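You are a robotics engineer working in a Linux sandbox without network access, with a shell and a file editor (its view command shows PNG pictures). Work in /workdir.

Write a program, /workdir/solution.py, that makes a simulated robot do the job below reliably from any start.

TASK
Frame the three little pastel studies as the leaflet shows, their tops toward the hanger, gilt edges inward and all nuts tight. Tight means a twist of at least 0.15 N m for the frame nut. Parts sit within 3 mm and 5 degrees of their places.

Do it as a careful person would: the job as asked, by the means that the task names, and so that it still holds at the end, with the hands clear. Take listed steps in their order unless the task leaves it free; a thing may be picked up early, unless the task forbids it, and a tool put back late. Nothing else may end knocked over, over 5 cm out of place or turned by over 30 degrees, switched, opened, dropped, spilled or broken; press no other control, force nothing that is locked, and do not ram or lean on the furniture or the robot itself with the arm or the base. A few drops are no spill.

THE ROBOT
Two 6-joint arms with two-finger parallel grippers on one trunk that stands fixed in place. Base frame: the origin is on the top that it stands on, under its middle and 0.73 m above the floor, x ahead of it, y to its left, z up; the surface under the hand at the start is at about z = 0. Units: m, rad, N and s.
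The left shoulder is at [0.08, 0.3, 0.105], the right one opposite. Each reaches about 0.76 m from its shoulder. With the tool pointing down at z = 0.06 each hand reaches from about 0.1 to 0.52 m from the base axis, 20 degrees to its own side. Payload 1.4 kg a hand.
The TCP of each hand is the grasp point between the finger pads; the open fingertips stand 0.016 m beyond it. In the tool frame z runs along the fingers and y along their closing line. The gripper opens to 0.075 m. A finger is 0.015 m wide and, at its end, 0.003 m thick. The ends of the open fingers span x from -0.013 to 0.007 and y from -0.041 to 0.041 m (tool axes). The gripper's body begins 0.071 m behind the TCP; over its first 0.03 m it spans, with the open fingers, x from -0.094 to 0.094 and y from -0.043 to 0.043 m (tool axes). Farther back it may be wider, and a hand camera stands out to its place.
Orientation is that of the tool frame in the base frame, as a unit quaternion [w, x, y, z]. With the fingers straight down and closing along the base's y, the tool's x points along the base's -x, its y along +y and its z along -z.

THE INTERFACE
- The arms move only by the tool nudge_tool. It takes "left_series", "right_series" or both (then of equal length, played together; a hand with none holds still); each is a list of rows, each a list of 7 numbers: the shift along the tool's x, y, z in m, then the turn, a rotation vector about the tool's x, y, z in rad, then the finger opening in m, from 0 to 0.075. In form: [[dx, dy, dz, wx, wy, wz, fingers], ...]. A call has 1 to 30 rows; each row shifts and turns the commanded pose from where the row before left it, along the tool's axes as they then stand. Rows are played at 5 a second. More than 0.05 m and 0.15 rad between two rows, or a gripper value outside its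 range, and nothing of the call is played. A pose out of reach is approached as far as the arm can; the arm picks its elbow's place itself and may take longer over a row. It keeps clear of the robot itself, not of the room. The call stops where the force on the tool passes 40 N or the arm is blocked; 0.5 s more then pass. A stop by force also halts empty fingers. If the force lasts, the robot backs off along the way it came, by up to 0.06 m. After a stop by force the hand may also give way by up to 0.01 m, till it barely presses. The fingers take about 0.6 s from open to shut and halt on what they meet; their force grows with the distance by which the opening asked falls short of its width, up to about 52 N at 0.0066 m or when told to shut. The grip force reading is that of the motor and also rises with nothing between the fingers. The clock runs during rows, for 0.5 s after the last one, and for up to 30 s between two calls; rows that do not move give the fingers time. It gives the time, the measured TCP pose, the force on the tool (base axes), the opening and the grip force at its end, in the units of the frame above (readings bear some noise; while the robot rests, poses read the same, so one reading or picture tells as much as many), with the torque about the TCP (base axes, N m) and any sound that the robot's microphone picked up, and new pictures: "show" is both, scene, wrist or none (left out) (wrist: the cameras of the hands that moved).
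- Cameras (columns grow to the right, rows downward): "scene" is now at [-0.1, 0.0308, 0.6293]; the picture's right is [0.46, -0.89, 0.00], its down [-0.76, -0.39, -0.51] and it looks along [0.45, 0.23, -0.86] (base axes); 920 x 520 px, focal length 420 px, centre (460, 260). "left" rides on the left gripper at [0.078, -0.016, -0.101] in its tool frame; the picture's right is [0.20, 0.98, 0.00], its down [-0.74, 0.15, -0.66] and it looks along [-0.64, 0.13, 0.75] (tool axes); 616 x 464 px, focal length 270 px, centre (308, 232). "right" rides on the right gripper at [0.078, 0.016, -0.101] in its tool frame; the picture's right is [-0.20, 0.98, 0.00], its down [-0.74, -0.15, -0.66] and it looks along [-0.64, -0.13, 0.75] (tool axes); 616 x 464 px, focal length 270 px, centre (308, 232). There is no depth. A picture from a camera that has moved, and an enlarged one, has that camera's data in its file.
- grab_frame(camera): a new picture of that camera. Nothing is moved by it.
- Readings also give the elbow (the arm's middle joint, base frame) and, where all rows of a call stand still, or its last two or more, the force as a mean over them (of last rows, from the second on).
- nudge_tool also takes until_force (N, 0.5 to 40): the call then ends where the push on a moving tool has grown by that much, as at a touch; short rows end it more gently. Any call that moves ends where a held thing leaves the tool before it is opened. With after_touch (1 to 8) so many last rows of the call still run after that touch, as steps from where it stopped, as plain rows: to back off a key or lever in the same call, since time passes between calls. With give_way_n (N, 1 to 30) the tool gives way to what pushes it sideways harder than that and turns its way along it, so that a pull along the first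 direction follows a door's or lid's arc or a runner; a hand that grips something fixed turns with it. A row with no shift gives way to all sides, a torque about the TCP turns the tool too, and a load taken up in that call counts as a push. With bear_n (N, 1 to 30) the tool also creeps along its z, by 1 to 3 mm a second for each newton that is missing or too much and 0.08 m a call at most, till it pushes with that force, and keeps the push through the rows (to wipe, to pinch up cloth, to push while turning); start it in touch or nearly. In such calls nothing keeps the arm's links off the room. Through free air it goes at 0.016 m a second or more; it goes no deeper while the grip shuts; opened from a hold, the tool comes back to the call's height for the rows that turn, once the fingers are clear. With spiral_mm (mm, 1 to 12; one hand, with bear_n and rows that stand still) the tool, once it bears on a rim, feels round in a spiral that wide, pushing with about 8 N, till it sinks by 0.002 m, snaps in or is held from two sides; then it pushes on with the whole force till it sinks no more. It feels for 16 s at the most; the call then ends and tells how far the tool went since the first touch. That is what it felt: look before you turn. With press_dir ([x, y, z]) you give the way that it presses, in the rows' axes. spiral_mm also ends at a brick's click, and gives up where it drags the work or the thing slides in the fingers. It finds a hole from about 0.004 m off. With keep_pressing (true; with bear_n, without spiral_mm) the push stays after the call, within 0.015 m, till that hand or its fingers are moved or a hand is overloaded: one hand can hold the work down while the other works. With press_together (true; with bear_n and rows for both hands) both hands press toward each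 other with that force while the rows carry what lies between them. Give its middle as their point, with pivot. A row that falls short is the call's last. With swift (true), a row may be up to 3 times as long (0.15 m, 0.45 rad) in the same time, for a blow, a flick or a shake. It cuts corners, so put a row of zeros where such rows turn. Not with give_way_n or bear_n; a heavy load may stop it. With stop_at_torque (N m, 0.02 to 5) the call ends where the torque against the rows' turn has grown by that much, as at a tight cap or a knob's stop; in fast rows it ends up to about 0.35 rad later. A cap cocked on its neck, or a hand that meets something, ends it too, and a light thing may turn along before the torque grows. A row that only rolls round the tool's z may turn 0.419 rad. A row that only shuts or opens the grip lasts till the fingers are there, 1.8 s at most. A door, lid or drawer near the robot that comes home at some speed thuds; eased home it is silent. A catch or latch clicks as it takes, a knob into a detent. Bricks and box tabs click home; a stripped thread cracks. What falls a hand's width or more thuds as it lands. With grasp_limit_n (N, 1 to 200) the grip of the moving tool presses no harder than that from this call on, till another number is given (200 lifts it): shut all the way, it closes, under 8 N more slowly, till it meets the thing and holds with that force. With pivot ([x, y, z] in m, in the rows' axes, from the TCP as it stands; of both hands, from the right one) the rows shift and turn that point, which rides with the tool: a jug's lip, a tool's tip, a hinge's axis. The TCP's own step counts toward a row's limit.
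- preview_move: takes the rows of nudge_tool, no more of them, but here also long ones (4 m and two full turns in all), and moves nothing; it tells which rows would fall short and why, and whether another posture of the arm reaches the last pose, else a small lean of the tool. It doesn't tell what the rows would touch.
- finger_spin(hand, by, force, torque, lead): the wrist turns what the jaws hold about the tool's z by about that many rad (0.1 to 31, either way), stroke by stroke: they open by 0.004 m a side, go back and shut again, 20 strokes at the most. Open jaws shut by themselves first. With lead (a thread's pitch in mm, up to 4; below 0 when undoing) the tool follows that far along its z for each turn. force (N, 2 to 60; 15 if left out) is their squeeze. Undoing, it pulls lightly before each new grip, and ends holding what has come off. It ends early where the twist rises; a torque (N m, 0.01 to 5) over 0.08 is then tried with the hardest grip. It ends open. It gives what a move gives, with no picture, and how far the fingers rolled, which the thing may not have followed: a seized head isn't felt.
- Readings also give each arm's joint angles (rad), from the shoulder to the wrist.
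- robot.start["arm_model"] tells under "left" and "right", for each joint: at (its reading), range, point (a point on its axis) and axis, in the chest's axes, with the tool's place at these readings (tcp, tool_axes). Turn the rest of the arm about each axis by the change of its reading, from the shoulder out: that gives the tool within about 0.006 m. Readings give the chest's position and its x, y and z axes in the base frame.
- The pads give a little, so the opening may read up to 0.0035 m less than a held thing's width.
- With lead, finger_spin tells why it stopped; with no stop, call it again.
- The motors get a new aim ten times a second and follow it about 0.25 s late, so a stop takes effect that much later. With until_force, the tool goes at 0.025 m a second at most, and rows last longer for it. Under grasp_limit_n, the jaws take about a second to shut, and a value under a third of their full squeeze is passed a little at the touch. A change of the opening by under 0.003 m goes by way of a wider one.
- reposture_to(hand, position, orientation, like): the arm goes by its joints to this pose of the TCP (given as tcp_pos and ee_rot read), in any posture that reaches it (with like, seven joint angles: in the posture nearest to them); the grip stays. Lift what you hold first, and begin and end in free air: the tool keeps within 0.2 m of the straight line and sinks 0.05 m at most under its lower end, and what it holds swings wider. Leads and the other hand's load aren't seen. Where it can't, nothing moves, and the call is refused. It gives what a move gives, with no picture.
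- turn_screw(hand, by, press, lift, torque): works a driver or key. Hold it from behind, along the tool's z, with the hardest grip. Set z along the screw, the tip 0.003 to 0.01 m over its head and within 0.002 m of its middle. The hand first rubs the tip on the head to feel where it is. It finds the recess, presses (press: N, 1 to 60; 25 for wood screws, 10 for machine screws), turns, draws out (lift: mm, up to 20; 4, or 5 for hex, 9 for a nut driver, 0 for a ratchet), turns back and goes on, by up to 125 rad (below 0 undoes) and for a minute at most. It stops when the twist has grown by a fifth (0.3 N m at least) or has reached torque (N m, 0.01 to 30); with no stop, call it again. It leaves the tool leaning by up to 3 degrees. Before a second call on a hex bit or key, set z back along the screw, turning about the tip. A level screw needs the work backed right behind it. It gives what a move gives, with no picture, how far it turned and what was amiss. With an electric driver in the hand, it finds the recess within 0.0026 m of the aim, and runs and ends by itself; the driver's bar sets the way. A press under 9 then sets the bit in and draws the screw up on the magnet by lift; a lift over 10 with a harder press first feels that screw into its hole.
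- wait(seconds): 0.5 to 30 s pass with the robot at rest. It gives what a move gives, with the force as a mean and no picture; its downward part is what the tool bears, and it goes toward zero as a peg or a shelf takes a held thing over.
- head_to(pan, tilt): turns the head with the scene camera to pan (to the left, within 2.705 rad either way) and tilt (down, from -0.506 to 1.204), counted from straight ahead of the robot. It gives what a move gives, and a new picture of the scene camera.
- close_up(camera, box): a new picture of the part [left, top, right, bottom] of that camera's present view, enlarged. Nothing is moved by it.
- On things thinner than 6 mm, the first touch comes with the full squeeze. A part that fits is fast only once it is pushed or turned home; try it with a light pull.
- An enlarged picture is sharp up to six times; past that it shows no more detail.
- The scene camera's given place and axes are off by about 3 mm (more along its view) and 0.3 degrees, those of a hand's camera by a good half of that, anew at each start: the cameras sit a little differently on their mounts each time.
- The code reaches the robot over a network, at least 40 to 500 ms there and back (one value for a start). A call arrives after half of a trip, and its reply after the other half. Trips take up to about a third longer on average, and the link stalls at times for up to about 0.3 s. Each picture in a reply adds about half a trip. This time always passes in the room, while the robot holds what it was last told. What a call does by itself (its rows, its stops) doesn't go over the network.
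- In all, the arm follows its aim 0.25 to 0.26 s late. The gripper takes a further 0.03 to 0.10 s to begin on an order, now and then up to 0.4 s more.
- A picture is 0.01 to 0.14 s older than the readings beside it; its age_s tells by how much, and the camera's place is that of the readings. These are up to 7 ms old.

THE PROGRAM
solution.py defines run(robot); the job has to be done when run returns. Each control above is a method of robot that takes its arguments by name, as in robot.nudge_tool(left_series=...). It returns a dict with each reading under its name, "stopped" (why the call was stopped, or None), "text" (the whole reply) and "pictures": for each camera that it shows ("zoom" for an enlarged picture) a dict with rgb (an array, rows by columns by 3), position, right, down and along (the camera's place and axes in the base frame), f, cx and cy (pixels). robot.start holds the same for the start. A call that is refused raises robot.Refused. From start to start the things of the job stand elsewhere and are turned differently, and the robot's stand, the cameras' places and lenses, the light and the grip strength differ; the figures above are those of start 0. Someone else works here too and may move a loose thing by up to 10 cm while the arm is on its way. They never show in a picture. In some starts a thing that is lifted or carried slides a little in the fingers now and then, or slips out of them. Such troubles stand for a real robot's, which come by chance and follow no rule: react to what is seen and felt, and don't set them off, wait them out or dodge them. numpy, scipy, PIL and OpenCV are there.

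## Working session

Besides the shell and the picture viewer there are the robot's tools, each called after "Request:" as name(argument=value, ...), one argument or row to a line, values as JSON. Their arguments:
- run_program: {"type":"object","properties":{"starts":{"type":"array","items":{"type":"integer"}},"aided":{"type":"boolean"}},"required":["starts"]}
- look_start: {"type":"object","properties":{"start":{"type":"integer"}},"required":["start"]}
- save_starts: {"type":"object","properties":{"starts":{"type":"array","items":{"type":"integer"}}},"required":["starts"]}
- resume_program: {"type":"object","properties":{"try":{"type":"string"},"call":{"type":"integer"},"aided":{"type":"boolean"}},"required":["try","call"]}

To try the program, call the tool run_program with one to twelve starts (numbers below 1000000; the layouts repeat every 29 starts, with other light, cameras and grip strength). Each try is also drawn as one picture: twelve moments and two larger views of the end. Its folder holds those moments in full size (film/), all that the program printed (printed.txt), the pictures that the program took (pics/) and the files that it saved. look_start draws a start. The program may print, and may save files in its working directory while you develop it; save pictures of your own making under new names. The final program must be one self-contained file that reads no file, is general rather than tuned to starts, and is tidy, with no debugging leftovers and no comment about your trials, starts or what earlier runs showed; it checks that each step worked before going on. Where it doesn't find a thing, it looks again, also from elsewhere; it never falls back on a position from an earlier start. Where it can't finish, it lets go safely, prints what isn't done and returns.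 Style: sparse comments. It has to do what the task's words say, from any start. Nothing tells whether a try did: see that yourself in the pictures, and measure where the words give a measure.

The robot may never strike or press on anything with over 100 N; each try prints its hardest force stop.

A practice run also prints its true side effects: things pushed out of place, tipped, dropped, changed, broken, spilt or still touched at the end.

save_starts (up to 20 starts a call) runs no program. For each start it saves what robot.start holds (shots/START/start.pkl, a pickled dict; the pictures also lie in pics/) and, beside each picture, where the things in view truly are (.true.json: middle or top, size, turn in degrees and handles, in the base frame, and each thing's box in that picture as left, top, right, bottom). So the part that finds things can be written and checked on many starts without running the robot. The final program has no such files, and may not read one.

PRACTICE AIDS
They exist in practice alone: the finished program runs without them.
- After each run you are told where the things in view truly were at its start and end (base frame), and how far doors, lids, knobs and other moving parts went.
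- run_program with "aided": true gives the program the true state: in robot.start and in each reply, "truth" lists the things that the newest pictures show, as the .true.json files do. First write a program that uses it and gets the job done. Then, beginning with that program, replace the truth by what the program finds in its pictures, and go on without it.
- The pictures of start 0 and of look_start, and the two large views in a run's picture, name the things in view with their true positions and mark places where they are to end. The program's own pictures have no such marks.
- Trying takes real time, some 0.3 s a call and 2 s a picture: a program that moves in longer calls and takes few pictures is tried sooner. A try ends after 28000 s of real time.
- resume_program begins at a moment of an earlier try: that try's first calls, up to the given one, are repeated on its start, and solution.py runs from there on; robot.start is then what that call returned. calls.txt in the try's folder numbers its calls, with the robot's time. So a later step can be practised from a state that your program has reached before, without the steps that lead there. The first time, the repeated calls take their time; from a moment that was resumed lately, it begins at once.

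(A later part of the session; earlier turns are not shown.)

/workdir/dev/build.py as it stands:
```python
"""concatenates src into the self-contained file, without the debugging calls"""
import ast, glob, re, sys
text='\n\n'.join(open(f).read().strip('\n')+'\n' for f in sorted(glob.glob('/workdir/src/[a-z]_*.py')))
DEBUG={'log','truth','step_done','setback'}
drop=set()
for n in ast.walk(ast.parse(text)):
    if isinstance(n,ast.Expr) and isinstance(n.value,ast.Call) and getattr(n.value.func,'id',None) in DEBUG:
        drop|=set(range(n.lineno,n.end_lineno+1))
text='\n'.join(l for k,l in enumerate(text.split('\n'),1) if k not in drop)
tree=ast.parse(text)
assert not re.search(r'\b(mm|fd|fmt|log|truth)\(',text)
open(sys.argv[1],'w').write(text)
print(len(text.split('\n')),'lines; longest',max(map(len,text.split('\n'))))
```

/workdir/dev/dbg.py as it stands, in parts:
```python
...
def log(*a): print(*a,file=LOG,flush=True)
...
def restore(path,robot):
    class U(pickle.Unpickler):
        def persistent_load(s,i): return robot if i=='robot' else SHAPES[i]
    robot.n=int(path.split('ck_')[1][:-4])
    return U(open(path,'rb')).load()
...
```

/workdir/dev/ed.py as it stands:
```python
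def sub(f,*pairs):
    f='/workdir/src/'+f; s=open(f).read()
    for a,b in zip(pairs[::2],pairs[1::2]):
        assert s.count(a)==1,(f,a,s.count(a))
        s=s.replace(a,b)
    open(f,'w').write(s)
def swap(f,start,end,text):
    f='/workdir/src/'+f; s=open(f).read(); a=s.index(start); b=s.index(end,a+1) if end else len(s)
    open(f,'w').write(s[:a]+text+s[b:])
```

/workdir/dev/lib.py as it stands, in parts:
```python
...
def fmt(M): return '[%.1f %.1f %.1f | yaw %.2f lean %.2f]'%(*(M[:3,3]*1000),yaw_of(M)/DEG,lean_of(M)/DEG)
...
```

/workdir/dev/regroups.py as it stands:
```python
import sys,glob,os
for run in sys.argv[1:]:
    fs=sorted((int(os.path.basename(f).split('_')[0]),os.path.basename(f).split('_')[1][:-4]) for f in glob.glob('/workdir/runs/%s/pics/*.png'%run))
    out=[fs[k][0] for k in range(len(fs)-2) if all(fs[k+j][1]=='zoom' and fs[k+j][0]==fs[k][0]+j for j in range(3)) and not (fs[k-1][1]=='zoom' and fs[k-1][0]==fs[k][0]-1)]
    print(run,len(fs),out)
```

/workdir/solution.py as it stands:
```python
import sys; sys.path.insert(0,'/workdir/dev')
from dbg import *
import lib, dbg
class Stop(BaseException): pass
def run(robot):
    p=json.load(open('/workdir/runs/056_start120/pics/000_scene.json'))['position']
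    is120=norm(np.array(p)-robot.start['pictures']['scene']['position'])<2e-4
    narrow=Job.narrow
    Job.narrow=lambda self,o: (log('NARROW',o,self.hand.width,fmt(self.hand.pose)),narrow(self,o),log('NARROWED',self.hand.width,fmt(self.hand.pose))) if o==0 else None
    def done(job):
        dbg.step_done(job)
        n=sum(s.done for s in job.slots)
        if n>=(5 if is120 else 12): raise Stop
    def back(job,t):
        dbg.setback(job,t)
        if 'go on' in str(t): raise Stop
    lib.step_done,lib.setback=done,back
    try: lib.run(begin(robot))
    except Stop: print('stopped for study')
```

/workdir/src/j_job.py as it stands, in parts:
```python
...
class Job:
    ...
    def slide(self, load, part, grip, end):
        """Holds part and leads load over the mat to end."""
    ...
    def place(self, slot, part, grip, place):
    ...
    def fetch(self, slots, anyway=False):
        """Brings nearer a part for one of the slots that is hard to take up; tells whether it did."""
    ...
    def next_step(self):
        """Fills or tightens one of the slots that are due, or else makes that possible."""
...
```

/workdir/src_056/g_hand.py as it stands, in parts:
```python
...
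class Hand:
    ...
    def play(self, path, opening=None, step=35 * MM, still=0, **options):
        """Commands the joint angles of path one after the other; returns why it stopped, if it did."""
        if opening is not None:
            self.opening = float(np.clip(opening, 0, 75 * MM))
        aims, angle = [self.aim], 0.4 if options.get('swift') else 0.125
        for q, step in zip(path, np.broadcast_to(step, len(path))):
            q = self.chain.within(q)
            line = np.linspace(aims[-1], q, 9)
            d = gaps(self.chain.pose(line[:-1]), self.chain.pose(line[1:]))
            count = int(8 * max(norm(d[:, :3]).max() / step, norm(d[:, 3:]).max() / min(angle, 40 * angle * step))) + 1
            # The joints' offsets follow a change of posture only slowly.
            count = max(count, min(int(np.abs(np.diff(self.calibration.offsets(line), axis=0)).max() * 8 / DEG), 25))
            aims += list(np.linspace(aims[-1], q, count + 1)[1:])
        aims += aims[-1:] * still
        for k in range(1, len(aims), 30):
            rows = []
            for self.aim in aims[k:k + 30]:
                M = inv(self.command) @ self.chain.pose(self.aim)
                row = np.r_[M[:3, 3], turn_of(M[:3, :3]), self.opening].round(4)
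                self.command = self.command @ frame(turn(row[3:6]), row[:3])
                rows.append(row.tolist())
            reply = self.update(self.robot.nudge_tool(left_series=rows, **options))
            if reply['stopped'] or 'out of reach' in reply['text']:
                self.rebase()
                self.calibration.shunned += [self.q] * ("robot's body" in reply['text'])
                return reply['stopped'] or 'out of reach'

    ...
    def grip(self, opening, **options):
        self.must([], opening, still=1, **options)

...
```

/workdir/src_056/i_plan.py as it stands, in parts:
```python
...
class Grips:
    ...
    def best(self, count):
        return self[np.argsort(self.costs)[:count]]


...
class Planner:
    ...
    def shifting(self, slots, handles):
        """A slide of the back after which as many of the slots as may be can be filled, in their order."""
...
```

```bash
cd /workdir/dev; sed -n '/def next_step/,/def put_back/p' ../src/j_job.py; cat t_plan.py | head -30; ls ../runs/057_start122/ck_* ../runs/057_start127/ck_* | xargs -n1 basename | tr '\n' ' '; grep -h "^PLAN\|^CHECK" ../runs/057_start122/log.txt | cut -c1-60 | tail -16
```

```text
    def next_step(self):
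        """Fills or tightens one of the slots that are due, or else makes that possible."""
        bench, plan = self.bench, self.plan
        for part in bench.spare():
            if part.shape is TUMBLED_NUT or part.sideways:
                return self.set_upright(part)
        slots = [slot for slot in self.slots if not slot.done]
        due = [slot for slot in slots if slot.stage == slots[0].stage and (slot.shape is not NUT or plan.stroke(slot) is not None)]
        for slot in due:
            if slot.part:
                log('PLAN tighten', fmt(slot.poses[0]), len(plan.stroke(slot)))
                return self.tighten(slot, plan.stroke(slot))
        ways = [(way, slot, part) for slot in due for part in bench.spare() if part.name == slot.name
                for way in [plan.placing(slot, part)] if way]
        best = min(ways, key=lambda w: (w[2].parent is None, w[0][0]), default=None)
        if (not best or best[0][0] > 3) and self.fetch(due):
            return
        if best:
            (_, grip, place), slot, part = best
            log('PLAN place', slot.name, best[0][0], fmt(grip.taken), fmt(place))
            return self.place(slot, part, grip, place)
        handles = [b for b in bench.parts if b.seated and b.shape in (LONG_SPACER, LONG_MOULDING, SHORT_MOULDING)]
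        way = plan.shifting(slots, handles) if handles else None
        if way:
            log('PLAN shift', fmt(bench.back.pose), fmt(way[2]), way[0].name, fmt(way[0].local), fmt(way[1].taken))
            self.slide(bench.back, *way)
        elif not self.fetch(due, True):
            raise Trouble(f'no way to bring the {slots[0].name} to its place')

    def put_back(self, part):
from fake import *
import sys, resource
job=offline(int(sys.argv[1]), eval(sys.argv[2]) if len(sys.argv)>2 else None); b=job.bench; plan=job.plan
if len(sys.argv)>3: plan.rng=np.random.default_rng(int(sys.argv[3]))
lib.mm=lambda v:(np.asarray(v)*1000).round(1).tolist()
def place(slot,part,grip,pl):
    part.pose=b.back.pose@min(slot.poses,key=lambda M:norm(gap(M,pl))); part.attach(b.back); slot.part=part; part.seated=True
def slide(load,part,grip,end): load.pose=end
def rake(nut,poke,stroke): nut.pose=moved(nut.pose,stroke)
def tighten(slot,way): slot.tight=True
job.place,job.slide,job.rake,job.tighten=place,slide,rake,tighten
def top(name):
    im=np.full((560,900,3),60,np.uint8); P=lambda X:np.c_[X[:,0]*1000,(0.42-X[:,1])*1000].astype(np.int32)
    for p in sorted(b.known(),key=lambda p:p.pose[2,3]):
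        c={BACK:(200,200,200),NUT:(255,200,0),GLAZING:(100,200,255),STUDY:(0,200,0),LEAFLET:(200,100,100)}.get(p.shape,(255,255,255) if 'spacer' in p.name else (150,90,0))
        cv2.polylines(im,[cv2.convexHull(P(carry(p.pose,p.shape.corners)))],True,c,2)
    f=P(b.hand.chain.foot[None])[0]
    for r in (40,480,600): cv2.circle(im,tuple(int(v) for v in f),r,(255,0,255),1)
    ax,lo,hi=b.area; cv2.polylines(im,[P(np.array([[lo[0],lo[1]],[lo[0],hi[1]],[hi[0],hi[1]],[hi[0],lo[1]]])@ax.T)],True,(0,255,255),1)
    save(im,name)
t00=time.time(); fails=0; nf=0
for it in range(70):
    if all(s.done for s in job.slots): print('DONE',it,'fails',nf); break
    t0=time.time()
    try: job.next_step(); fails=0
    except Trouble as t:
        fails+=1; nf+=1; print('fail',t)
        if nf==1: top('/tmp/plans/%s.png'%sys.argv[1])
        if fails>6: print('STUCK',t); break
    plan.whim=0.01+0.3*fails
ck_041.pkl ck_074.pkl ck_078.pkl ck_107.pkl ck_132.pkl ck_174.pkl ck_196.pkl ck_218.pkl ck_255.pkl ck_294.pkl ck_323.pkl ck_384.pkl ck_421.pkl ck_474.pkl ck_527.pkl ck_560.pkl ck_580.pkl ck_621.pkl ck_044.pkl ck_072.pkl ck_102.pkl ck_123.pkl ck_164.pkl ck_183.pkl ck_199.pkl ck_215.pkl ck_234.pkl ck_251.pkl ck_264.pkl ck_284.pkl ck_297.pkl ck_311.pkl ck_324.pkl ck_337.pkl ck_350.pkl ck_363.pkl ck_382.pkl ck_405.pkl ck_458.pkl ck_493.pkl ck_518.pkl ck_548.pkl ck_598.pkl ck_599.pkl ck_638.pkl ck_681.pkl ck_745.pkl ck_786.pkl ck_828.pkl PLAN shift [511.6 148.3 9.0 | yaw -6.52 lean 0.00] [524.0 18
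CHECKPOINT 323 step t=0 pics 141 cpu 136 wall 1105
PLAN place short spacer 1.4570061112638721 [17.6 -0.0 20.9 |
CHECKPOINT 384 step t=0 pics 162 cpu 149 wall 1275
PLAN place glazing 1.4665318479783742 [-0.2 76.0 5.4 | yaw 1
CHECKPOINT 421 step t=0 pics 175 cpu 157 wall 1395
PLAN place long moulding 1.0753230729881775 [-4.2 0.0 19.7 |
CHECKPOINT 474 step t=0 pics 191 cpu 167 wall 1583
PLAN place long moulding 1.565327249425628 [29.3 0.0 20.2 | 
CHECKPOINT 527 step t=0 pics 207 cpu 177 wall 1801
PLAN place short moulding 0.16000000000000003 [-1.7 0.0 20.8
CHECKPOINT 560 step t=0 pics 220 cpu 186 wall 1974
PLAN fetch short moulding [175.3 249.2 9.0 | yaw -92.16 lean
CHECKPOINT 580 step t=0 pics 229 cpu 189 wall 2052
PLAN place short moulding 1.6919361607951346 [18.3 -0.0 20.7
CHECKPOINT 621 step t=0 pics 242 cpu 197 wall 2218
```

```bash
cd /workdir/dev; python3 - <<'EOF'
from ed import *
sub('j_job.py',"""        if best:
            (_, grip, place), slot, part = best
            log('PLAN place', slot.name, best[0][0], fmt(grip.taken), fmt(place))
            return self.place(slot, part, grip, place)
        handles = [b for b in bench.parts if b.seated and b.shape in (LONG_SPACER, LONG_MOULDING, SHORT_MOULDING)]
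        way = plan.shifting(slots, handles) if handles else None
""","""        handles = [b for b in bench.parts if b.seated and b.shape in (LONG_SPACER, LONG_MOULDING, SHORT_MOULDING)]
        balked = len(plan.tried) % 3 == 2  # after two grips in vain, the frame may lie better elsewhere
        way = plan.shifting(slots, handles) if handles and (balked or not best) else None
""","""            self.slide(bench.back, *way)
        elif not self.fetch(due, True):
""","""            self.slide(bench.back, *way)
        elif best:
            (_, grip, place), slot, part = best
            log('PLAN place', slot.name, best[0][0], fmt(grip.taken), fmt(place))
            self.place(slot, part, grip, place)
        elif not self.fetch(due, True):
""")
EOF
cat > /tmp/t_balk.py <<'EOF'
import sys,os,glob; sys.path.insert(0,'/workdir/dev'); os.makedirs('/tmp/tb',exist_ok=True); os.chdir('/tmp/tb')
from dbg import *
import lib
lib.log=lambda *a: print('   ',*[str(x)[:60] for x in a][:4]) if str(a[0]).startswith('PLAN') else None
class R: pass
for f in sys.argv[1:]:
    job=restore('/workdir/runs/'+f,R())
    job.place=job.slide=job.rake=job.tighten=lambda *a:None
    for n in (0,2):
        job.plan.tried=[np.eye(4)]*n; t=time.time(); job.next_step(); print(f,n,'%.1fs'%(time.time()-t))
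EOF
ls ../runs/055_start90/ck_* | xargs -n1 basename | tr '\n' ' '; python3 /tmp/t_balk.py 057_start122/ck_{132,294,384,421,474,527}.pkl 057_start127/ck_{745,828}.pkl; grep -h "^PLAN\|^CHECK" ../runs/055_start90/log.txt | cut -c1-24 | tail -24 | tr '\n' ';'
```

```text
ck_040.pkl ck_070.pkl ck_099.pkl ck_120.pkl ck_166.pkl ck_182.pkl ck_204.pkl ck_218.pkl ck_232.pkl     PLAN place long spacer 0.38801851317102887 [2.6 -0.0 21.0 | yaw 180.00 lean 165.00]
057_start122/ck_132.pkl 0 0.7s
    PLAN place long spacer 0.38801851317102887 [2.6 -0.0 21.0 | yaw 180.00 lean 165.00]
057_start122/ck_132.pkl 2 0.1s
    PLAN shift [511.6 148.3 9.0 | yaw -6.52 lean 0.00] [524.1 183.7 9.0 | yaw 47.42 lean 0.00] long spacer
057_start122/ck_294.pkl 0 15.3s
    PLAN shift [511.6 148.3 9.0 | yaw -6.52 lean 0.00] [516.4 158.8 9.0 | yaw 47.89 lean 0.00] long spacer
057_start122/ck_294.pkl 2 13.3s
    PLAN place glazing 1.4674953780467517 [-0.2 76.0 5.4 | yaw 162.77 lean 119.50]
057_start122/ck_384.pkl 0 0.1s
    PLAN shift [522.7 179.9 9.0 | yaw 45.03 lean 0.00] [514.2 178.9 9.0 | yaw 50.08 lean 0.00] long spacer
057_start122/ck_384.pkl 2 9.2s
    PLAN place long moulding 1.07462236464803 [-4.2 0.0 19.7 | yaw 180.00 lean 155.00]
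057_start122/ck_421.pkl 0 0.3s
    PLAN place long moulding 1.07462236464803 [-4.2 0.0 19.7 | yaw 180.00 lean 155.00]
057_start122/ck_421.pkl 2 6.9s
    PLAN place long moulding 1.5596899479981428 [29.3 0.0 20.2 | yaw 0.00 lean 165.00]
057_start122/ck_474.pkl 0 0.1s
    PLAN shift [523.6 180.2 9.0 | yaw 44.61 lean 0.01] [476.8 190.9 9.0 | yaw 75.01 lean 0.01] long moulding
057_start122/ck_474.pkl 2 6.4s
    PLAN place short moulding 0.16000000000000003 [-1.7 0.0 20.8 | yaw 0.00 lean 170.00]
057_start122/ck_527.pkl 0 0.1s
    PLAN shift [523.7 180.2 9.0 | yaw 44.64 lean 0.01] [408.6 190.0 9.0 | yaw 45.20 lean 0.01] long moulding
057_start122/ck_527.pkl 2 5.3s
    PLAN shift [523.6 160.5 9.0 | yaw 41.92 lean 0.01] [371.0 181.0 9.0 | yaw 14.47 lean 0.01] short moulding
057_start127/ck_745.pkl 0 2.7s
    PLAN shift [523.6 160.5 9.0 | yaw 41.92 lean 0.01] [356.4 181.3 9.0 | yaw 39.90 lean 0.01] long moulding
057_start127/ck_745.pkl 2 3.4s
    PLAN place nut 0.0 [0.0 0.0 21.5 | yaw 0.00 lean 180.00]
057_start127/ck_828.pkl 0 0.3s
    PLAN shift [401.7 194.4 9.0 | yaw 28.68 lean 0.00] [383.2 193.5 9.0 | yaw 36.94 lean 0.00] long moulding
057_start127/ck_828.pkl 2 3.3s
PLAN tighten [-125.0 68.;CHECKPOINT 873 step t=11;PLAN shift [376.0 202.9 ;CHECKPOINT 904 step t=0 ;PLAN rake [687.5 216.7 9;CHECKPOINT 928 step t=0 ;PLAN fetch nut [634.3 22;CHECKPOINT 944 step t=0 ;PLAN place nut 0.1617582;CHECKPOINT 978 step t=0 ;PLAN tighten [125.0 68.0;CHECKPOINT 1060 step t=1;PLAN rake [747.1 218.9 9;CHECKPOINT 1084 step t=0;PLAN rake [708.3 228.0 9;CHECKPOINT 1107 step t=0;PLAN rake [654.0 224.2 9;CHECKPOINT 1130 step t=0;PLAN fetch nut [599.3 23;CHECKPOINT 1148 step t=0;PLAN place nut 0.2664189;CHECKPOINT 1182 step t=0;PLAN tighten [125.0 -68.;CHECKPOINT 1265 step t=1;
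```

```bash
cd /workdir; python3 dev/build.py /workdir/solution.py; python3 dev/lint.py solution.py; diff dev/solution_056.py solution.py; cp solution.py dev/solution_058.py; cp -r src src_058; cd /tmp; python3 -c "
import importlib.util as u
s=u.spec_from_file_location('s','/workdir/solution.py'); m=u.module_from_spec(s); s.loader.exec_module(m); print(m.run)"
```

```text
2363 lines; longest 140
unused global run 2354
[(2347, "print('Setback:', trouble)"), (2359, "print('Giving up:', trouble)"), (2362, "print('Not done: ' + ', '.join(left) if left else 'The studies are framed and all four nuts are tight.')")]
1850a1851,1861
>     def rise(self):
>         hand = self.hand
>         hand.play([self.plan.lifted(hand.q, min(hand.pose[2, 3] + 30 * MM, 0.16))], step=10 * MM, still=1)
> 
>     def narrow(self, opening):
>         """Shuts the empty fingers that far, once they are clear of whatever they may still stand round."""
>         self.rise()
>         self.hand.grip(opening)
>         if self.hand.width > opening + 2 * MM:
>             raise Trouble('the fingers have caught on something')
> 
1853a1865,1866
>         if opening is not None and opening < hand.width - 2 * MM:
>             self.narrow(opening)
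2282,2284d2294
<         if best:
<             (_, grip, place), slot, part = best
<             return self.place(slot, part, grip, place)
2286c2296,2297
<         way = plan.shifting(slots, handles) if handles else None
---
>         balked = len(plan.tried) % 3 == 2  # after two grips in vain, the frame may lie better elsewhere
>         way = plan.shifting(slots, handles) if handles and (balked or not best) else None
2288a2300,2302
>         elif best:
>             (_, grip, place), slot, part = best
>             self.place(slot, part, grip, place)
2311c2325
<         if hand.opening < 1 * MM < hand.width:
---
>         if hand.width > hand.opening + 1 * MM:
2313c2327
<         hand.play([self.plan.lifted(hand.q, hand.pose[2, 3] + 30 * MM)], step=10 * MM)
---
>         self.rise()
<function run at 0x7f0f38fa6660>
```

Request:
run_program(
  starts=[133,134,136,137,143,145,148,149,151,155,159,168],
  aided=false,
)

```text
start 133: the program ran to its end; ended at 1934 s after 1368 calls; force stops 0; side effects: none; picture: runs/058_start133/film.png
truly, at the start (base frame, m): frame back middle [0.498, 0.145, 0.039], turned 180.0 degrees; little hill study middle [0.385, 0.299, 0.017], turned 180.0 degrees; little birch study middle [0.541, 0.298, 0.017], turned 180.0 degrees; little pear study middle [0.463, 0.298, 0.017], turned 180.0 degrees; long spacer middle [0.729, 0.314, 0.018], turned 180.0 degrees; short spacer middle [0.206, 0.077, 0.018], turned -90.0 degrees; long moulding middle [0.318, 0.142, 0.016], turned -90.0 degrees; short moulding middle [0.206, 0.247, 0.016], turned -90.0 degrees; long spacer middle [0.728, 0.266, 0.018], turned 180.0 degrees; short spacer middle [0.151, 0.077, 0.018], turned -90.0 degrees; long moulding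 middle [0.262, 0.142, 0.016], turned -90.0 degrees; short moulding middle [0.151, 0.247, 0.016], turned -90.0 degrees; glazing sheet middle [0.748, 0.04, 0.036], turned -90.0 degrees; frame nut middle [0.743, 0.215, 0.016], turned 180.0 degrees; frame nut middle [0.683, 0.216, 0.016], turned 180.0 degrees; frame nut middle [0.319, 0.317, 0.016], turned 180.0 degrees
truly, at the end (base frame, m): frame back middle [0.276, 0.186, 0.039], turned 179.0 degrees; little hill study middle [0.35, 0.196, 0.026], turned 179.0 degrees; little birch study middle [0.276, 0.197, 0.026], turned 179.0 degrees; little pear study middle [0.202, 0.199, 0.026], turned 179.0 degrees; long spacer middle [0.277, 0.266, 0.03], turned 179.0 degrees; short spacer middle [0.402, 0.196, 0.03], turned -91.0 degrees; long moulding middle [0.278, 0.265, 0.049], turned 179.0 degrees; short moulding middle [0.151, 0.199, 0.049], turned -91.0 degrees; long spacer middle [0.275, 0.13, 0.03], turned 179.0 degrees; short spacer middle [0.151, 0.199, 0.03], turned -91.0 degrees; long moulding middle [0.275, 0.129, 0.049], turned -1.0 degrees; short moulding middle [0.402, 0.196, 0.049], turned 89.0 degrees; glazing sheet middle [0.277, 0.198, 0.04], turned 179.0 degrees; frame nut middle [0.4, 0.128, 0.063], turned 158.0 degrees; frame nut middle [0.402, 0.264, 0.063], turned -102.0 degrees; frame nut middle [0.15, 0.131, 0.063], turned 9.0 degrees
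The studies are framed and all four nuts are tight.

start 134: the program ran to its end; ended at 2790 s after 1657 calls; force stops 0; side effects: none; picture: runs/058_start134/film.png
truly, at the start (base frame, m): frame back middle [0.499, 0.148, 0.039], turned -179.0 degrees; little hill study middle [0.384, 0.301, 0.017], turned -179.0 degrees; little birch study middle [0.54, 0.302, 0.017], turned -179.0 degrees; little pear study middle [0.462, 0.301, 0.017], turned -179.0 degrees; long spacer middle [0.727, 0.32, 0.018], turned -179.0 degrees; short spacer middle [0.207, 0.077, 0.018], turned -89.0 degrees; long moulding middle [0.319, 0.143, 0.016], turned -89.0 degrees; short moulding middle [0.206, 0.247, 0.016], turned -89.0 degrees; long spacer middle [0.727, 0.272, 0.018], turned -179.0 degrees; short spacer middle [0.152, 0.076, 0.018], turned -89.0 degrees; long moulding middle [0.263, 0.142, 0.016], turned -89.0 degrees; short moulding middle [0.151, 0.246, 0.016], turned -89.0 degrees; glazing sheet middle [0.75, 0.047, 0.036], turned -89.0 degrees; frame nut middle [0.743, 0.222, 0.016], turned -179.0 degrees; frame nut middle [0.683, 0.222, 0.016], turned -179.0 degrees; frame nut middle [0.317, 0.318, 0.016], turned -179.0 degrees
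truly, at the end (base frame, m): frame back middle [0.332, 0.192, 0.039], turned -132.0 degrees; little hill study middle [0.373, 0.254, 0.026], turned -132.0 degrees; little birch study middle [0.323, 0.199, 0.026], turned -132.0 degrees; little pear study middle [0.274, 0.145, 0.026], turned -132.0 degrees; long spacer middle [0.272, 0.245, 0.03], turned -132.0 degrees; short spacer middle [0.407, 0.293, 0.03], turned -42.0 degrees; long moulding middle [0.374, 0.154, 0.049], turned 48.0 degrees; short moulding middle [0.241, 0.106, 0.049], turned -42.0 degrees; long spacer middle [0.374, 0.154, 0.03], turned -132.0 degrees; short spacer middle [0.24, 0.106, 0.03], turned -41.0 degrees; long moulding middle [0.273, 0.245, 0.049], turned -132.0 degrees; short moulding middle [0.406, 0.293, 0.049], turned 138.0 degrees; glazing sheet middle [0.324, 0.201, 0.04], turned -132.0 degrees; frame nut middle [0.458, 0.248, 0.063], turned 157.0 degrees; frame nut middle [0.356, 0.338, 0.063], turned -4.0 degrees; frame nut middle [0.19, 0.152, 0.063], turned -84.0 degrees
Setback: the birch is not where it was
The studies are framed and all four nuts are tight.

start 136: the program ran to its end; ended at 2038 s after 1318 calls; force stops 0; side effects: none; picture: runs/058_start136/film.png
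truly, at the start (base frame, m): frame back middle [0.513, 0.14, 0.039], turned -179.0 degrees; little hill study middle [0.398, 0.293, 0.017], turned -179.0 degrees; little birch study middle [0.554, 0.294, 0.017], turned -179.0 degrees; little pear study middle [0.476, 0.293, 0.017], turned -179.0 degrees; long spacer middle [0.741, 0.312, 0.018], turned -179.0 degrees; short spacer middle [0.221, 0.069, 0.018], turned -89.0 degrees; long moulding middle [0.333, 0.135, 0.016], turned -89.0 degrees; short moulding middle [0.22, 0.239, 0.016], turned -89.0 degrees; long spacer middle [0.742, 0.264, 0.018], turned -179.0 degrees; short spacer middle [0.166, 0.068, 0.018], turned -89.0 degrees; long moulding middle [0.277, 0.134, 0.016], turned -89.0 degrees; short moulding middle [0.165, 0.238, 0.016], turned -89.0 degrees; glazing sheet middle [0.764, 0.039, 0.036], turned -89.0 degrees; frame nut middle [0.757, 0.214, 0.016], turned -179.0 degrees; frame nut middle [0.697, 0.213, 0.016], turned -179.0 degrees; frame nut middle [0.331, 0.31, 0.016], turned -179.0 degrees
truly, at the end (base frame, m): frame back middle [0.345, 0.182, 0.039], turned -118.0 degrees; little hill study middle [0.37, 0.251, 0.026], turned -118.0 degrees; little birch study middle [0.335, 0.186, 0.026], turned -118.0 degrees; little pear study middle [0.3, 0.122, 0.026], turned -118.0 degrees; long spacer middle [0.275, 0.219, 0.03], turned -118.0 degrees; short spacer middle [0.393, 0.298, 0.03], turned -28.0 degrees; long moulding middle [0.395, 0.155, 0.049], turned 62.0 degrees; short moulding middle [0.276, 0.076, 0.049], turned -28.0 degrees; long spacer middle [0.395, 0.155, 0.03], turned -118.0 degrees; short spacer middle [0.276, 0.076, 0.03], turned 152.0 degrees; long moulding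 middle [0.275, 0.219, 0.049], turned -118.0 degrees; short moulding middle [0.393, 0.298, 0.049], turned 152.0 degrees; glazing sheet middle [0.335, 0.188, 0.04], turned -118.0 degrees; frame nut middle [0.454, 0.266, 0.063], turned -64.0 degrees; frame nut middle [0.336, 0.045, 0.063], turned 104.0 degrees; frame nut middle [0.216, 0.108, 0.063], turned 108.0 degrees
Setback: the long spacer is not where it was
Setback: the long spacer is not where it was
Setback: lost sight of the long spacer in the hand
The studies are framed and all four nuts are tight.

start 137: the program ran to its end; ended at 1897 s after 1246 calls; force stops 0; side effects: none; picture: runs/058_start137/film.png
truly, at the start (base frame, m): frame back middle [0.498, 0.139, 0.039], turned 179.0 degrees; little hill study middle [0.387, 0.295, 0.017], turned 179.0 degrees; little birch study middle [0.543, 0.292, 0.017], turned 179.0 degrees; little pear study middle [0.465, 0.293, 0.017], turned 179.0 degrees; long spacer middle [0.731, 0.305, 0.018], turned 179.0 degrees; short spacer middle [0.205, 0.076, 0.018], turned -91.0 degrees; long moulding middle [0.318, 0.139, 0.016], turned -91.0 degrees; short moulding middle [0.208, 0.245, 0.016], turned -91.0 degrees; long spacer middle [0.73, 0.257, 0.018], turned 179.0 degrees; short spacer middle [0.15, 0.076, 0.018], turned -91.0 degrees; long moulding middle [0.262, 0.14, 0.016], turned -91.0 degrees; short moulding middle [0.153, 0.246, 0.016], turned -91.0 degrees; glazing sheet middle [0.746, 0.032, 0.036], turned -91.0 degrees; frame nut middle [0.744, 0.207, 0.016], turned 179.0 degrees; frame nut middle [0.684, 0.208, 0.016], turned 179.0 degrees; frame nut middle [0.321, 0.314, 0.016], turned 179.0 degrees
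truly, at the end (base frame, m): frame back middle [0.336, 0.179, 0.039], turned -132.0 degrees; little hill study middle [0.377, 0.241, 0.026], turned -132.0 degrees; little birch study middle [0.327, 0.186, 0.026], turned -132.0 degrees; little pear study middle [0.277, 0.132, 0.026], turned -132.0 degrees; long spacer middle [0.276, 0.232, 0.03], turned -132.0 degrees; short spacer middle [0.244, 0.094, 0.03], turned -42.0 degrees; long moulding middle [0.378, 0.142, 0.049], turned 48.0 degrees; short moulding middle [0.244, 0.094, 0.049], turned -42.0 degrees; long spacer middle [0.377, 0.142, 0.03], turned -132.0 degrees; short spacer middle [0.41, 0.281, 0.03], turned -41.0 degrees; long moulding middle [0.276, 0.233, 0.049], turned -132.0 degrees; short moulding middle [0.41, 0.28, 0.049], turned 138.0 degrees; glazing sheet middle [0.327, 0.188, 0.04], turned -132.0 degrees; frame nut middle [0.36, 0.326, 0.063], turned -26.0 degrees; frame nut middle [0.461, 0.235, 0.063], turned -89.0 degrees; frame nut middle [0.194, 0.139, 0.063], turned -110.0 degrees
Setback: the nut is not where it was
The studies are framed and all four nuts are tight.

start 143: the program ran to its end; ended at 1972 s after 1297 calls; force stops 0; side effects: none; picture: runs/058_start143/film.png
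truly, at the start (base frame, m): frame back middle [0.514, 0.134, 0.039], turned 179.0 degrees; little hill study middle [0.402, 0.289, 0.017], turned 179.0 degrees; little birch study middle [0.558, 0.288, 0.017], turned 179.0 degrees; little pear study middle [0.48, 0.288, 0.017], turned 179.0 degrees; long spacer middle [0.745, 0.302, 0.018], turned 179.0 degrees; short spacer middle [0.221, 0.069, 0.018], turned -91.0 degrees; long moulding middle [0.334, 0.133, 0.016], turned -91.0 degrees; short moulding middle [0.223, 0.239, 0.016], turned -91.0 degrees; long spacer middle [0.745, 0.254, 0.018], turned 179.0 degrees; short spacer middle [0.166, 0.069, 0.018], turned -91.0 degrees; long moulding middle [0.278, 0.133, 0.016], turned -91.0 degrees; short moulding middle [0.168, 0.239, 0.016], turned -91.0 degrees; glazing sheet middle [0.763, 0.028, 0.036], turned -91.0 degrees; frame nut middle [0.759, 0.203, 0.016], turned 179.0 degrees; frame nut middle [0.699, 0.204, 0.016], turned 179.0 degrees; frame nut middle [0.336, 0.308, 0.016], turned 179.0 degrees
truly, at the end (base frame, m): frame back middle [0.321, 0.157, 0.039], turned -144.0 degrees; little hill study middle [0.373, 0.209, 0.026], turned -144.0 degrees; little birch study middle [0.313, 0.166, 0.026], turned -144.0 degrees; little pear study middle [0.254, 0.122, 0.026], turned -144.0 degrees; long spacer middle [0.273, 0.221, 0.03], turned -144.0 degrees; short spacer middle [0.415, 0.241, 0.03], turned -53.0 degrees; long moulding middle [0.354, 0.112, 0.049], turned 36.0 degrees; short moulding middle [0.214, 0.092, 0.049], turned -54.0 degrees; long spacer middle [0.354, 0.111, 0.03], turned -144.0 degrees; short spacer middle [0.213, 0.092, 0.03], turned 127.0 degrees; long moulding middle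 [0.273, 0.221, 0.049], turned -144.0 degrees; short moulding middle [0.415, 0.24, 0.049], turned 126.0 degrees; glazing sheet middle [0.314, 0.167, 0.04], turned -144.0 degrees; frame nut middle [0.455, 0.185, 0.063], turned -71.0 degrees; frame nut middle [0.374, 0.295, 0.063], turned 101.0 degrees; frame nut middle [0.173, 0.147, 0.063], turned 123.0 degrees
The studies are framed and all four nuts are tight.

start 145: the program ran to its end; ended at 1989 s after 1297 calls; force stops 0; side effects: none; picture: runs/058_start145/film.png
truly, at the start (base frame, m): frame back middle [0.501, 0.146, 0.039], turned -179.0 degrees; little hill study middle [0.386, 0.298, 0.017], turned -179.0 degrees; little birch study middle [0.542, 0.3, 0.017], turned -179.0 degrees; little pear study middle [0.464, 0.299, 0.017], turned -179.0 degrees; long spacer middle [0.729, 0.319, 0.018], turned -179.0 degrees; short spacer middle [0.21, 0.074, 0.018], turned -89.0 degrees; long moulding middle [0.322, 0.14, 0.016], turned -89.0 degrees; short moulding middle [0.208, 0.244, 0.016], turned -89.0 degrees; long spacer middle [0.73, 0.271, 0.018], turned -179.0 degrees; short spacer middle [0.155, 0.073, 0.018], turned -89.0 degrees; long moulding middle [0.266, 0.14, 0.016], turned -89.0 degrees; short moulding middle [0.153, 0.243, 0.016], turned -89.0 degrees; glazing sheet middle [0.753, 0.046, 0.036], turned -89.0 degrees; frame nut middle [0.746, 0.221, 0.016], turned -179.0 degrees; frame nut middle [0.686, 0.22, 0.016], turned -179.0 degrees; frame nut middle [0.319, 0.315, 0.016], turned -179.0 degrees
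truly, at the end (base frame, m): frame back middle [0.35, 0.179, 0.039], turned -129.0 degrees; little hill study middle [0.388, 0.243, 0.026], turned -129.0 degrees; little birch study middle [0.34, 0.186, 0.026], turned -129.0 degrees; little pear study middle [0.293, 0.129, 0.026], turned -129.0 degrees; long spacer middle [0.288, 0.229, 0.03], turned -129.0 degrees; short spacer middle [0.42, 0.284, 0.03], turned -39.0 degrees; long moulding middle [0.288, 0.23, 0.049], turned -129.0 degrees; short moulding middle [0.261, 0.09, 0.049], turned -39.0 degrees; long spacer middle [0.393, 0.143, 0.03], turned -129.0 degrees; short spacer middle [0.261, 0.09, 0.03], turned -39.0 degrees; long moulding middle [0.393, 0.144, 0.049], turned 51.0 degrees; short moulding middle [0.42, 0.283, 0.049], turned 140.0 degrees; glazing sheet middle [0.34, 0.187, 0.04], turned -129.0 degrees; frame nut middle [0.473, 0.24, 0.063], turned -173.0 degrees; frame nut middle [0.314, 0.047, 0.063], turned 84.0 degrees; frame nut middle [0.209, 0.133, 0.063], turned -39.0 degrees
Setback: the arm stopped: stopped in row 7 (left hand): the held thing left the tool; the commanded pose is now the measured one
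The studies are framed and all four nuts are tight.

start 148: the program ran to its end; ended at 2896 s after 1772 calls; force stops 0; side effects: none; picture: runs/058_start148/film.png
truly, at the start (base frame, m): frame back middle [0.51, 0.138, 0.039], turned -178.0 degrees; little hill study middle [0.393, 0.288, 0.017], turned -178.0 degrees; little birch study middle [0.549, 0.292, 0.017], turned -178.0 degrees; little pear study middle [0.471, 0.29, 0.017], turned -178.0 degrees; long spacer middle [0.735, 0.314, 0.018], turned -178.0 degrees; short spacer middle [0.22, 0.061, 0.018], turned -88.0 degrees; long moulding middle [0.33, 0.129, 0.016], turned -88.0 degrees; short moulding middle [0.215, 0.231, 0.016], turned -88.0 degrees; long spacer middle [0.737, 0.266, 0.018], turned -178.0 degrees; short spacer middle [0.165, 0.059, 0.018], turned -88.0 degrees; long moulding middle [0.274, 0.127, 0.016], turned -88.0 degrees; short moulding middle [0.16, 0.229, 0.016], turned -88.0 degrees; glazing sheet middle [0.763, 0.041, 0.036], turned -88.0 degrees; frame nut middle [0.753, 0.216, 0.016], turned -178.0 degrees; frame nut middle [0.693, 0.215, 0.016], turned -178.0 degrees; frame nut middle [0.325, 0.304, 0.016], turned -178.0 degrees
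truly, at the end (base frame, m): frame back middle [0.323, 0.193, 0.039], turned -141.0 degrees; little hill study middle [0.374, 0.248, 0.026], turned -141.0 degrees; little birch study middle [0.316, 0.201, 0.026], turned -141.0 degrees; little pear study middle [0.258, 0.154, 0.026], turned -140.0 degrees; long spacer middle [0.273, 0.254, 0.03], turned -141.0 degrees; short spacer middle [0.413, 0.28, 0.03], turned -51.0 degrees; long moulding middle [0.272, 0.254, 0.049], turned -141.0 degrees; short moulding middle [0.219, 0.122, 0.049], turned -51.0 degrees; long spacer middle [0.358, 0.148, 0.03], turned -141.0 degrees; short spacer middle [0.218, 0.122, 0.03], turned -51.0 degrees; long moulding middle [0.359, 0.149, 0.049], turned 39.0 degrees; short moulding middle [0.412, 0.28, 0.049], turned 129.0 degrees; glazing sheet middle [0.316, 0.202, 0.04], turned -141.0 degrees; frame nut middle [0.455, 0.228, 0.063], turned 176.0 degrees; frame nut middle [0.369, 0.333, 0.063], turned 150.0 degrees; frame nut middle [0.175, 0.175, 0.063], turned 8.0 degrees
The studies are framed and all four nuts are tight.

start 149: the program ran to its end; ended at 2475 s after 1251 calls; force stops 0; side effects: none; picture: runs/058_start149/film.png
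truly, at the start (base frame, m): frame back middle [0.512, 0.147, 0.039], turned -179.0 degrees; little hill study middle [0.396, 0.298, 0.017], turned -179.0 degrees; little birch study middle [0.552, 0.301, 0.017], turned -179.0 degrees; little pear study middle [0.474, 0.3, 0.017], turned -179.0 degrees; long spacer middle [0.739, 0.321, 0.018], turned -179.0 degrees; short spacer middle [0.221, 0.073, 0.018], turned -89.0 degrees; long moulding middle [0.332, 0.14, 0.016], turned -89.0 degrees; short moulding middle [0.218, 0.243, 0.016], turned -89.0 degrees; long spacer middle [0.74, 0.273, 0.018], turned -179.0 degrees; short spacer middle [0.166, 0.072, 0.018], turned -89.0 degrees; long moulding middle [0.276, 0.139, 0.016], turned -89.0 degrees; short moulding middle [0.163, 0.242, 0.016], turned -89.0 degrees; glazing sheet middle [0.764, 0.048, 0.036], turned -89.0 degrees; frame nut middle [0.755, 0.223, 0.016], turned -179.0 degrees; frame nut middle [0.695, 0.222, 0.016], turned -179.0 degrees; frame nut middle [0.329, 0.315, 0.016], turned -179.0 degrees
truly, at the end (base frame, m): frame back middle [0.349, 0.191, 0.039], turned -124.0 degrees; little hill study middle [0.38, 0.258, 0.026], turned -124.0 degrees; little birch study middle [0.339, 0.197, 0.026], turned -124.0 degrees; little pear study middle [0.297, 0.136, 0.026], turned -124.0 degrees; long spacer middle [0.282, 0.235, 0.03], turned -124.0 degrees; short spacer middle [0.408, 0.301, 0.03], turned -34.0 degrees; long moulding middle [0.395, 0.16, 0.049], turned 56.0 degrees; short moulding middle [0.27, 0.094, 0.049], turned -34.0 degrees; long spacer middle [0.395, 0.16, 0.03], turned -124.0 degrees; short spacer middle [0.269, 0.093, 0.03], turned -34.0 degrees; long moulding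 middle [0.283, 0.235, 0.049], turned -124.0 degrees; short moulding middle [0.409, 0.301, 0.049], turned 146.0 degrees; glazing sheet middle [0.339, 0.198, 0.04], turned -124.0 degrees; frame nut middle [0.465, 0.264, 0.063], turned 139.0 degrees; frame nut middle [0.352, 0.339, 0.063], turned 127.0 degrees; frame nut middle [0.213, 0.131, 0.063], turned 128.0 degrees
The studies are framed and all four nuts are tight.

start 151: the program ran to its end; ended at 1225 s after 894 calls; force stops 2, the hardest at 40 N; side effects: none; picture: runs/058_start151/film.png
truly, at the start (base frame, m): frame back middle [0.519, 0.138, 0.039], turned 178.0 degrees; little hill study middle [0.412, 0.295, 0.017], turned 178.0 degrees; little birch study middle [0.568, 0.289, 0.017], turned 178.0 degrees; little pear study middle [0.49, 0.292, 0.017], turned 178.0 degrees; long spacer middle [0.755, 0.298, 0.018], turned 178.0 degrees; short spacer middle [0.224, 0.08, 0.018], turned -92.0 degrees; long moulding middle [0.339, 0.141, 0.016], turned -92.0 degrees; short moulding middle [0.231, 0.25, 0.016], turned -92.0 degrees; long spacer middle [0.753, 0.25, 0.018], turned 178.0 degrees; short spacer middle [0.169, 0.082, 0.018], turned -92.0 degrees; long moulding middle [0.283, 0.143, 0.016], turned -92.0 degrees; short moulding middle [0.176, 0.252, 0.016], turned -92.0 degrees; glazing sheet middle [0.765, 0.025, 0.036], turned -92.0 degrees; frame nut middle [0.766, 0.2, 0.016], turned 178.0 degrees; frame nut middle [0.706, 0.202, 0.016], turned 178.0 degrees; frame nut middle [0.345, 0.316, 0.016], turned 178.0 degrees
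truly, at the end (base frame, m): frame back middle [0.525, 0.188, 0.039], turned -157.0 degrees; little hill study middle [0.587, 0.228, 0.026], turned -157.0 degrees; little birch study middle [0.52, 0.199, 0.026], turned -157.0 degrees; little pear study middle [0.453, 0.171, 0.026], turned -157.0 degrees; long spacer middle [0.493, 0.262, 0.03], turned -157.0 degrees; short spacer middle [0.623, 0.244, 0.03], turned -67.0 degrees; long moulding middle [0.339, 0.141, 0.016], turned -92.0 degrees; short moulding middle [0.231, 0.25, 0.016], turned -92.0 degrees; long spacer middle [0.547, 0.136, 0.03], turned -157.0 degrees; short spacer middle [0.405, 0.15, 0.03], turned -67.0 degrees; long moulding middle [0.283, 0.143, 0.016], turned -92.0 degrees; short moulding middle [0.176, 0.252, 0.016], turned -92.0 degrees; glazing sheet middle [0.765, 0.025, 0.036], turned -92.0 degrees; frame nut middle [0.766, 0.2, 0.016], turned 178.0 degrees; frame nut middle [0.706, 0.202, 0.016], turned 178.0 degrees; frame nut middle [0.345, 0.316, 0.016], turned 178.0 degrees
Setback: the long spacer has moved
Setback: lost sight of the long spacer in the hand
Setback: the arm stopped: stopped in row 1 (left hand): the force on the tool passed its limit at 40 N (the readings are from after the stop); the commanded pose is now the measured one
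Setback: no way to bring the short spacer to its place
Setback: no way to bring the short spacer to its place
Setback: no way to bring the short spacer to its place
Setback: no way to bring the short spacer to its place
Setback: no way to bring the short spacer to its place
Setback: no way to bring the short spacer to its place
Giving up: no way to bring the short spacer to its place
Not done: short spacer, glazing, long moulding, long moulding, short moulding, short moulding, nut, nut, nut, nut

start 155: the program ran to its end; ended at 1931 s after 1181 calls; force stops 0; side effects: none; picture: runs/058_start155/film.png
truly, at the start (base frame, m): frame back middle [0.496, 0.139, 0.039], turned 179.0 degrees; little hill study middle [0.387, 0.295, 0.017], turned 179.0 degrees; little birch study middle [0.543, 0.292, 0.017], turned 179.0 degrees; little pear study middle [0.465, 0.294, 0.017], turned 179.0 degrees; long spacer middle [0.73, 0.304, 0.018], turned 179.0 degrees; short spacer middle [0.203, 0.078, 0.018], turned -91.0 degrees; long moulding middle [0.316, 0.14, 0.016], turned -91.0 degrees; short moulding middle [0.207, 0.248, 0.016], turned -91.0 degrees; long spacer middle [0.729, 0.256, 0.018], turned 179.0 degrees; short spacer middle [0.148, 0.079, 0.018], turned -91.0 degrees; long moulding middle [0.26, 0.141, 0.016], turned -91.0 degrees; short moulding middle [0.152, 0.249, 0.016], turned -91.0 degrees; glazing sheet middle [0.744, 0.03, 0.036], turned -91.0 degrees; frame nut middle [0.743, 0.205, 0.016], turned 179.0 degrees; frame nut middle [0.683, 0.206, 0.016], turned 179.0 degrees; frame nut middle [0.321, 0.315, 0.016], turned 179.0 degrees
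truly, at the end (base frame, m): frame back middle [0.322, 0.181, 0.039], turned -136.0 degrees; little hill study middle [0.367, 0.239, 0.026], turned -136.0 degrees; little birch study middle [0.314, 0.188, 0.026], turned -136.0 degrees; little pear study middle [0.26, 0.139, 0.026], turned -136.0 degrees; long spacer middle [0.266, 0.238, 0.03], turned -136.0 degrees; short spacer middle [0.405, 0.275, 0.03], turned -46.0 degrees; long moulding middle [0.361, 0.14, 0.049], turned 44.0 degrees; short moulding middle [0.223, 0.102, 0.049], turned -46.0 degrees; long spacer middle [0.361, 0.139, 0.03], turned -137.0 degrees; short spacer middle [0.223, 0.102, 0.03], turned -46.0 degrees; long moulding middle [0.267, 0.238, 0.049], turned -136.0 degrees; short moulding middle [0.404, 0.275, 0.049], turned 134.0 degrees; glazing sheet middle [0.313, 0.189, 0.04], turned -136.0 degrees; frame nut middle [0.451, 0.226, 0.063], turned 156.0 degrees; frame nut middle [0.357, 0.324, 0.063], turned -59.0 degrees; frame nut middle [0.176, 0.152, 0.063], turned 47.0 degrees
The studies are framed and all four nuts are tight.

start 159: the program ran to its end; ended at 2309 s after 1536 calls; force stops 0; side effects: none; picture: runs/058_start159/film.png
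truly, at the start (base frame, m): frame back middle [0.524, 0.135, 0.039], turned 179.0 degrees; little hill study middle [0.413, 0.29, 0.017], turned 179.0 degrees; little birch study middle [0.569, 0.288, 0.017], turned 179.0 degrees; little pear study middle [0.491, 0.289, 0.017], turned 179.0 degrees; long spacer middle [0.756, 0.302, 0.018], turned 179.0 degrees; short spacer middle [0.231, 0.071, 0.018], turned -91.0 degrees; long moulding middle [0.344, 0.134, 0.016], turned -91.0 degrees; short moulding middle [0.233, 0.241, 0.016], turned -91.0 degrees; long spacer middle [0.756, 0.254, 0.018], turned 179.0 degrees; short spacer middle [0.176, 0.071, 0.018], turned -91.0 degrees; long moulding middle [0.288, 0.135, 0.016], turned -91.0 degrees; short moulding middle [0.178, 0.241, 0.016], turned -91.0 degrees; glazing sheet middle [0.772, 0.028, 0.036], turned -91.0 degrees; frame nut middle [0.77, 0.203, 0.016], turned 179.0 degrees; frame nut middle [0.71, 0.204, 0.016], turned 179.0 degrees; frame nut middle [0.346, 0.309, 0.016], turned 179.0 degrees
truly, at the end (base frame, m): frame back middle [0.333, 0.181, 0.039], turned -151.0 degrees; little hill study middle [0.391, 0.226, 0.026], turned -151.0 degrees; little birch study middle [0.328, 0.19, 0.026], turned -151.0 degrees; little pear study middle [0.263, 0.154, 0.026], turned -150.0 degrees; long spacer middle [0.293, 0.25, 0.03], turned -151.0 degrees; short spacer middle [0.436, 0.252, 0.03], turned -61.0 degrees; long moulding middle [0.294, 0.25, 0.049], turned -151.0 degrees; short moulding middle [0.218, 0.13, 0.049], turned -61.0 degrees; long spacer middle [0.36, 0.131, 0.03], turned -151.0 degrees; short spacer middle [0.218, 0.129, 0.03], turned 119.0 degrees; long moulding middle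 [0.361, 0.132, 0.049], turned 29.0 degrees; short moulding middle [0.436, 0.252, 0.049], turned 119.0 degrees; glazing sheet middle [0.327, 0.191, 0.04], turned -151.0 degrees; frame nut middle [0.469, 0.193, 0.063], turned 144.0 degrees; frame nut middle [0.403, 0.311, 0.063], turned -88.0 degrees; frame nut middle [0.251, 0.07, 0.063], turned -88.0 degrees
Setback: the arm stopped: stopped in row 9 (left hand): the held thing left the tool; the commanded pose is now the measured one
Setback: the arm stopped: stopped in row 1 (left hand): the arm was blocked (arm near the robot's body); the commanded pose is now the measured one
The studies are framed and all four nuts are tight.

start 168: the program ran to its end; ended at 2019 s after 1431 calls; force stops 0; side effects: none; picture: runs/058_start168/film.png
truly, at the start (base frame, m): frame back middle [0.51, 0.139, 0.039], turned -179.0 degrees; little hill study middle [0.395, 0.291, 0.017], turned -179.0 degrees; little birch study middle [0.551, 0.293, 0.017], turned -179.0 degrees; little pear study middle [0.473, 0.292, 0.017], turned -179.0 degrees; long spacer middle [0.738, 0.312, 0.018], turned -179.0 degrees; short spacer middle [0.219, 0.066, 0.018], turned -89.0 degrees; long moulding middle [0.33, 0.133, 0.016], turned -89.0 degrees; short moulding middle [0.217, 0.236, 0.016], turned -89.0 degrees; long spacer middle [0.738, 0.264, 0.018], turned -179.0 degrees; short spacer middle [0.164, 0.065, 0.018], turned -89.0 degrees; long moulding middle [0.274, 0.132, 0.016], turned -89.0 degrees; short moulding middle [0.162, 0.235, 0.016], turned -89.0 degrees; glazing sheet middle [0.762, 0.04, 0.036], turned -89.0 degrees; frame nut middle [0.754, 0.214, 0.016], turned -179.0 degrees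; frame nut middle [0.694, 0.214, 0.016], turned -179.0 degrees; frame nut middle [0.328, 0.308, 0.016], turned -179.0 degrees
truly, at the end (base frame, m): frame back middle [0.36, 0.182, 0.039], turned -117.0 degrees; little hill study middle [0.384, 0.253, 0.026], turned -118.0 degrees; little birch study middle [0.349, 0.187, 0.026], turned -117.0 degrees; little pear study middle [0.315, 0.121, 0.026], turned -117.0 degrees; long spacer middle [0.288, 0.218, 0.03], turned -117.0 degrees; short spacer middle [0.407, 0.299, 0.03], turned -27.0 degrees; long moulding middle [0.289, 0.219, 0.049], turned -117.0 degrees; short moulding middle [0.293, 0.076, 0.049], turned -27.0 degrees; long spacer middle [0.41, 0.156, 0.03], turned -117.0 degrees; short spacer middle [0.292, 0.076, 0.03], turned -27.0 degrees; long moulding middle [0.41, 0.156, 0.049], turned 63.0 degrees; short moulding middle [0.408, 0.298, 0.049], turned 152.0 degrees; glazing sheet middle [0.349, 0.188, 0.04], turned -117.0 degrees; frame nut middle [0.467, 0.267, 0.063], turned 168.0 degrees; frame nut middle [0.353, 0.045, 0.063], turned -14.0 degrees; frame nut middle [0.232, 0.108, 0.063], turned -39.0 degrees
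Setback: the arm stopped: stopped in row 1 (left hand): the held thing left the tool; the commanded pose is now the measured one
The studies are framed and all four nuts are tight.
```

```bash
cd /workdir; python3 dev/regroups.py 058_start151; ls runs/058_start151/pics | grep png | awk -F_ '$1>780 && $1<935' | sort -n | sed 's/.png//' | tr '\n' ' '; echo; sed -n 790,850p runs/058_start151/calls.txt | sed 's/nudge_tool/n/' | tr '\n' ';'
```

```text
058_start151 381 [3, 689, 723, 903, 908, 916, 924, 934, 941]
783_left 784_zoom 787_left 788_zoom 791_left 792_zoom 796_left 797_zoom 801_left 802_zoom 803_zoom 805_left 806_zoom 812_left 813_zoom 815_left 816_zoom 818_left 819_zoom 821_left 822_zoom 826_left 827_zoom 828_zoom 832_left 833_zoom 838_left 839_zoom 843_left 844_zoom 850_left 851_zoom 857_left 858_zoom 863_left 864_zoom 871_left 872_zoom 875_left 876_zoom 883_left 884_zoom 892_left 893_zoom 903_zoom 904_zoom 905_zoom 908_zoom 909_zoom 910_zoom 911_zoom 912_zoom 913_zoom 916_zoom 917_zoom 918_zoom 919_zoom 920_zoom 921_zoom 924_zoom 925_zoom 926_zoom 927_zoom 928_zoom 929_zoom 932_zoom 934_zoom 
790 1105.2 s n;791 1105.3 s grab_frame;792 1105.6 s close_up;793 1107.6 s n;794 1108.4 s n;795 1109.3 s n;796 1110.2 s n;797 1111.0 s n;798 1111.2 s grab_frame;799 1111.4 s close_up;800 1113.1 s n;801 1114.0 s n;802 1115.0 s n;803 1116.0 s n;804 1116.8 s n;805 1117.0 s grab_frame;806 1117.2 s close_up;807 1118.6 s n;808 1119.5 s n;809 1121.1 s n;810 1122.2 s n;811 1122.3 s grab_frame;812 1122.6 s close_up;813 1124.9 s n;814 1125.7 s n;815 1126.6 s n;816 1127.5 s n;817 1128.3 s n;818 1129.4 s n;819 1129.5 s grab_frame;820 1129.8 s close_up;821 1131.2 s n;822 1132.8 s n;823 1133.0 s grab_frame;824 1133.2 s close_up;825 1135.4 s n;826 1136.3 s n;827 1137.1 s n;828 1138.0 s n;829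 1138.9 s n;830 1140.0 s n;831 1140.1 s grab_frame;832 1140.3 s close_up;833 1142.0 s n;834 1142.9 s n;835 1143.7 s n;836 1144.8 s n;837 1146.5 s n;838 1147.6 s n;839 1147.7 s grab_frame;840 1148.0 s close_up;841 1150.4 s n;842 1152.3 s n;843 1153.1 s n;844 1154.2 s n;845 1155.7 s n;846 1156.8 s n;847 1158.7 s n;848 1165.3 s n;849 1166.2 s n;850 1166.3 s close_up;
```

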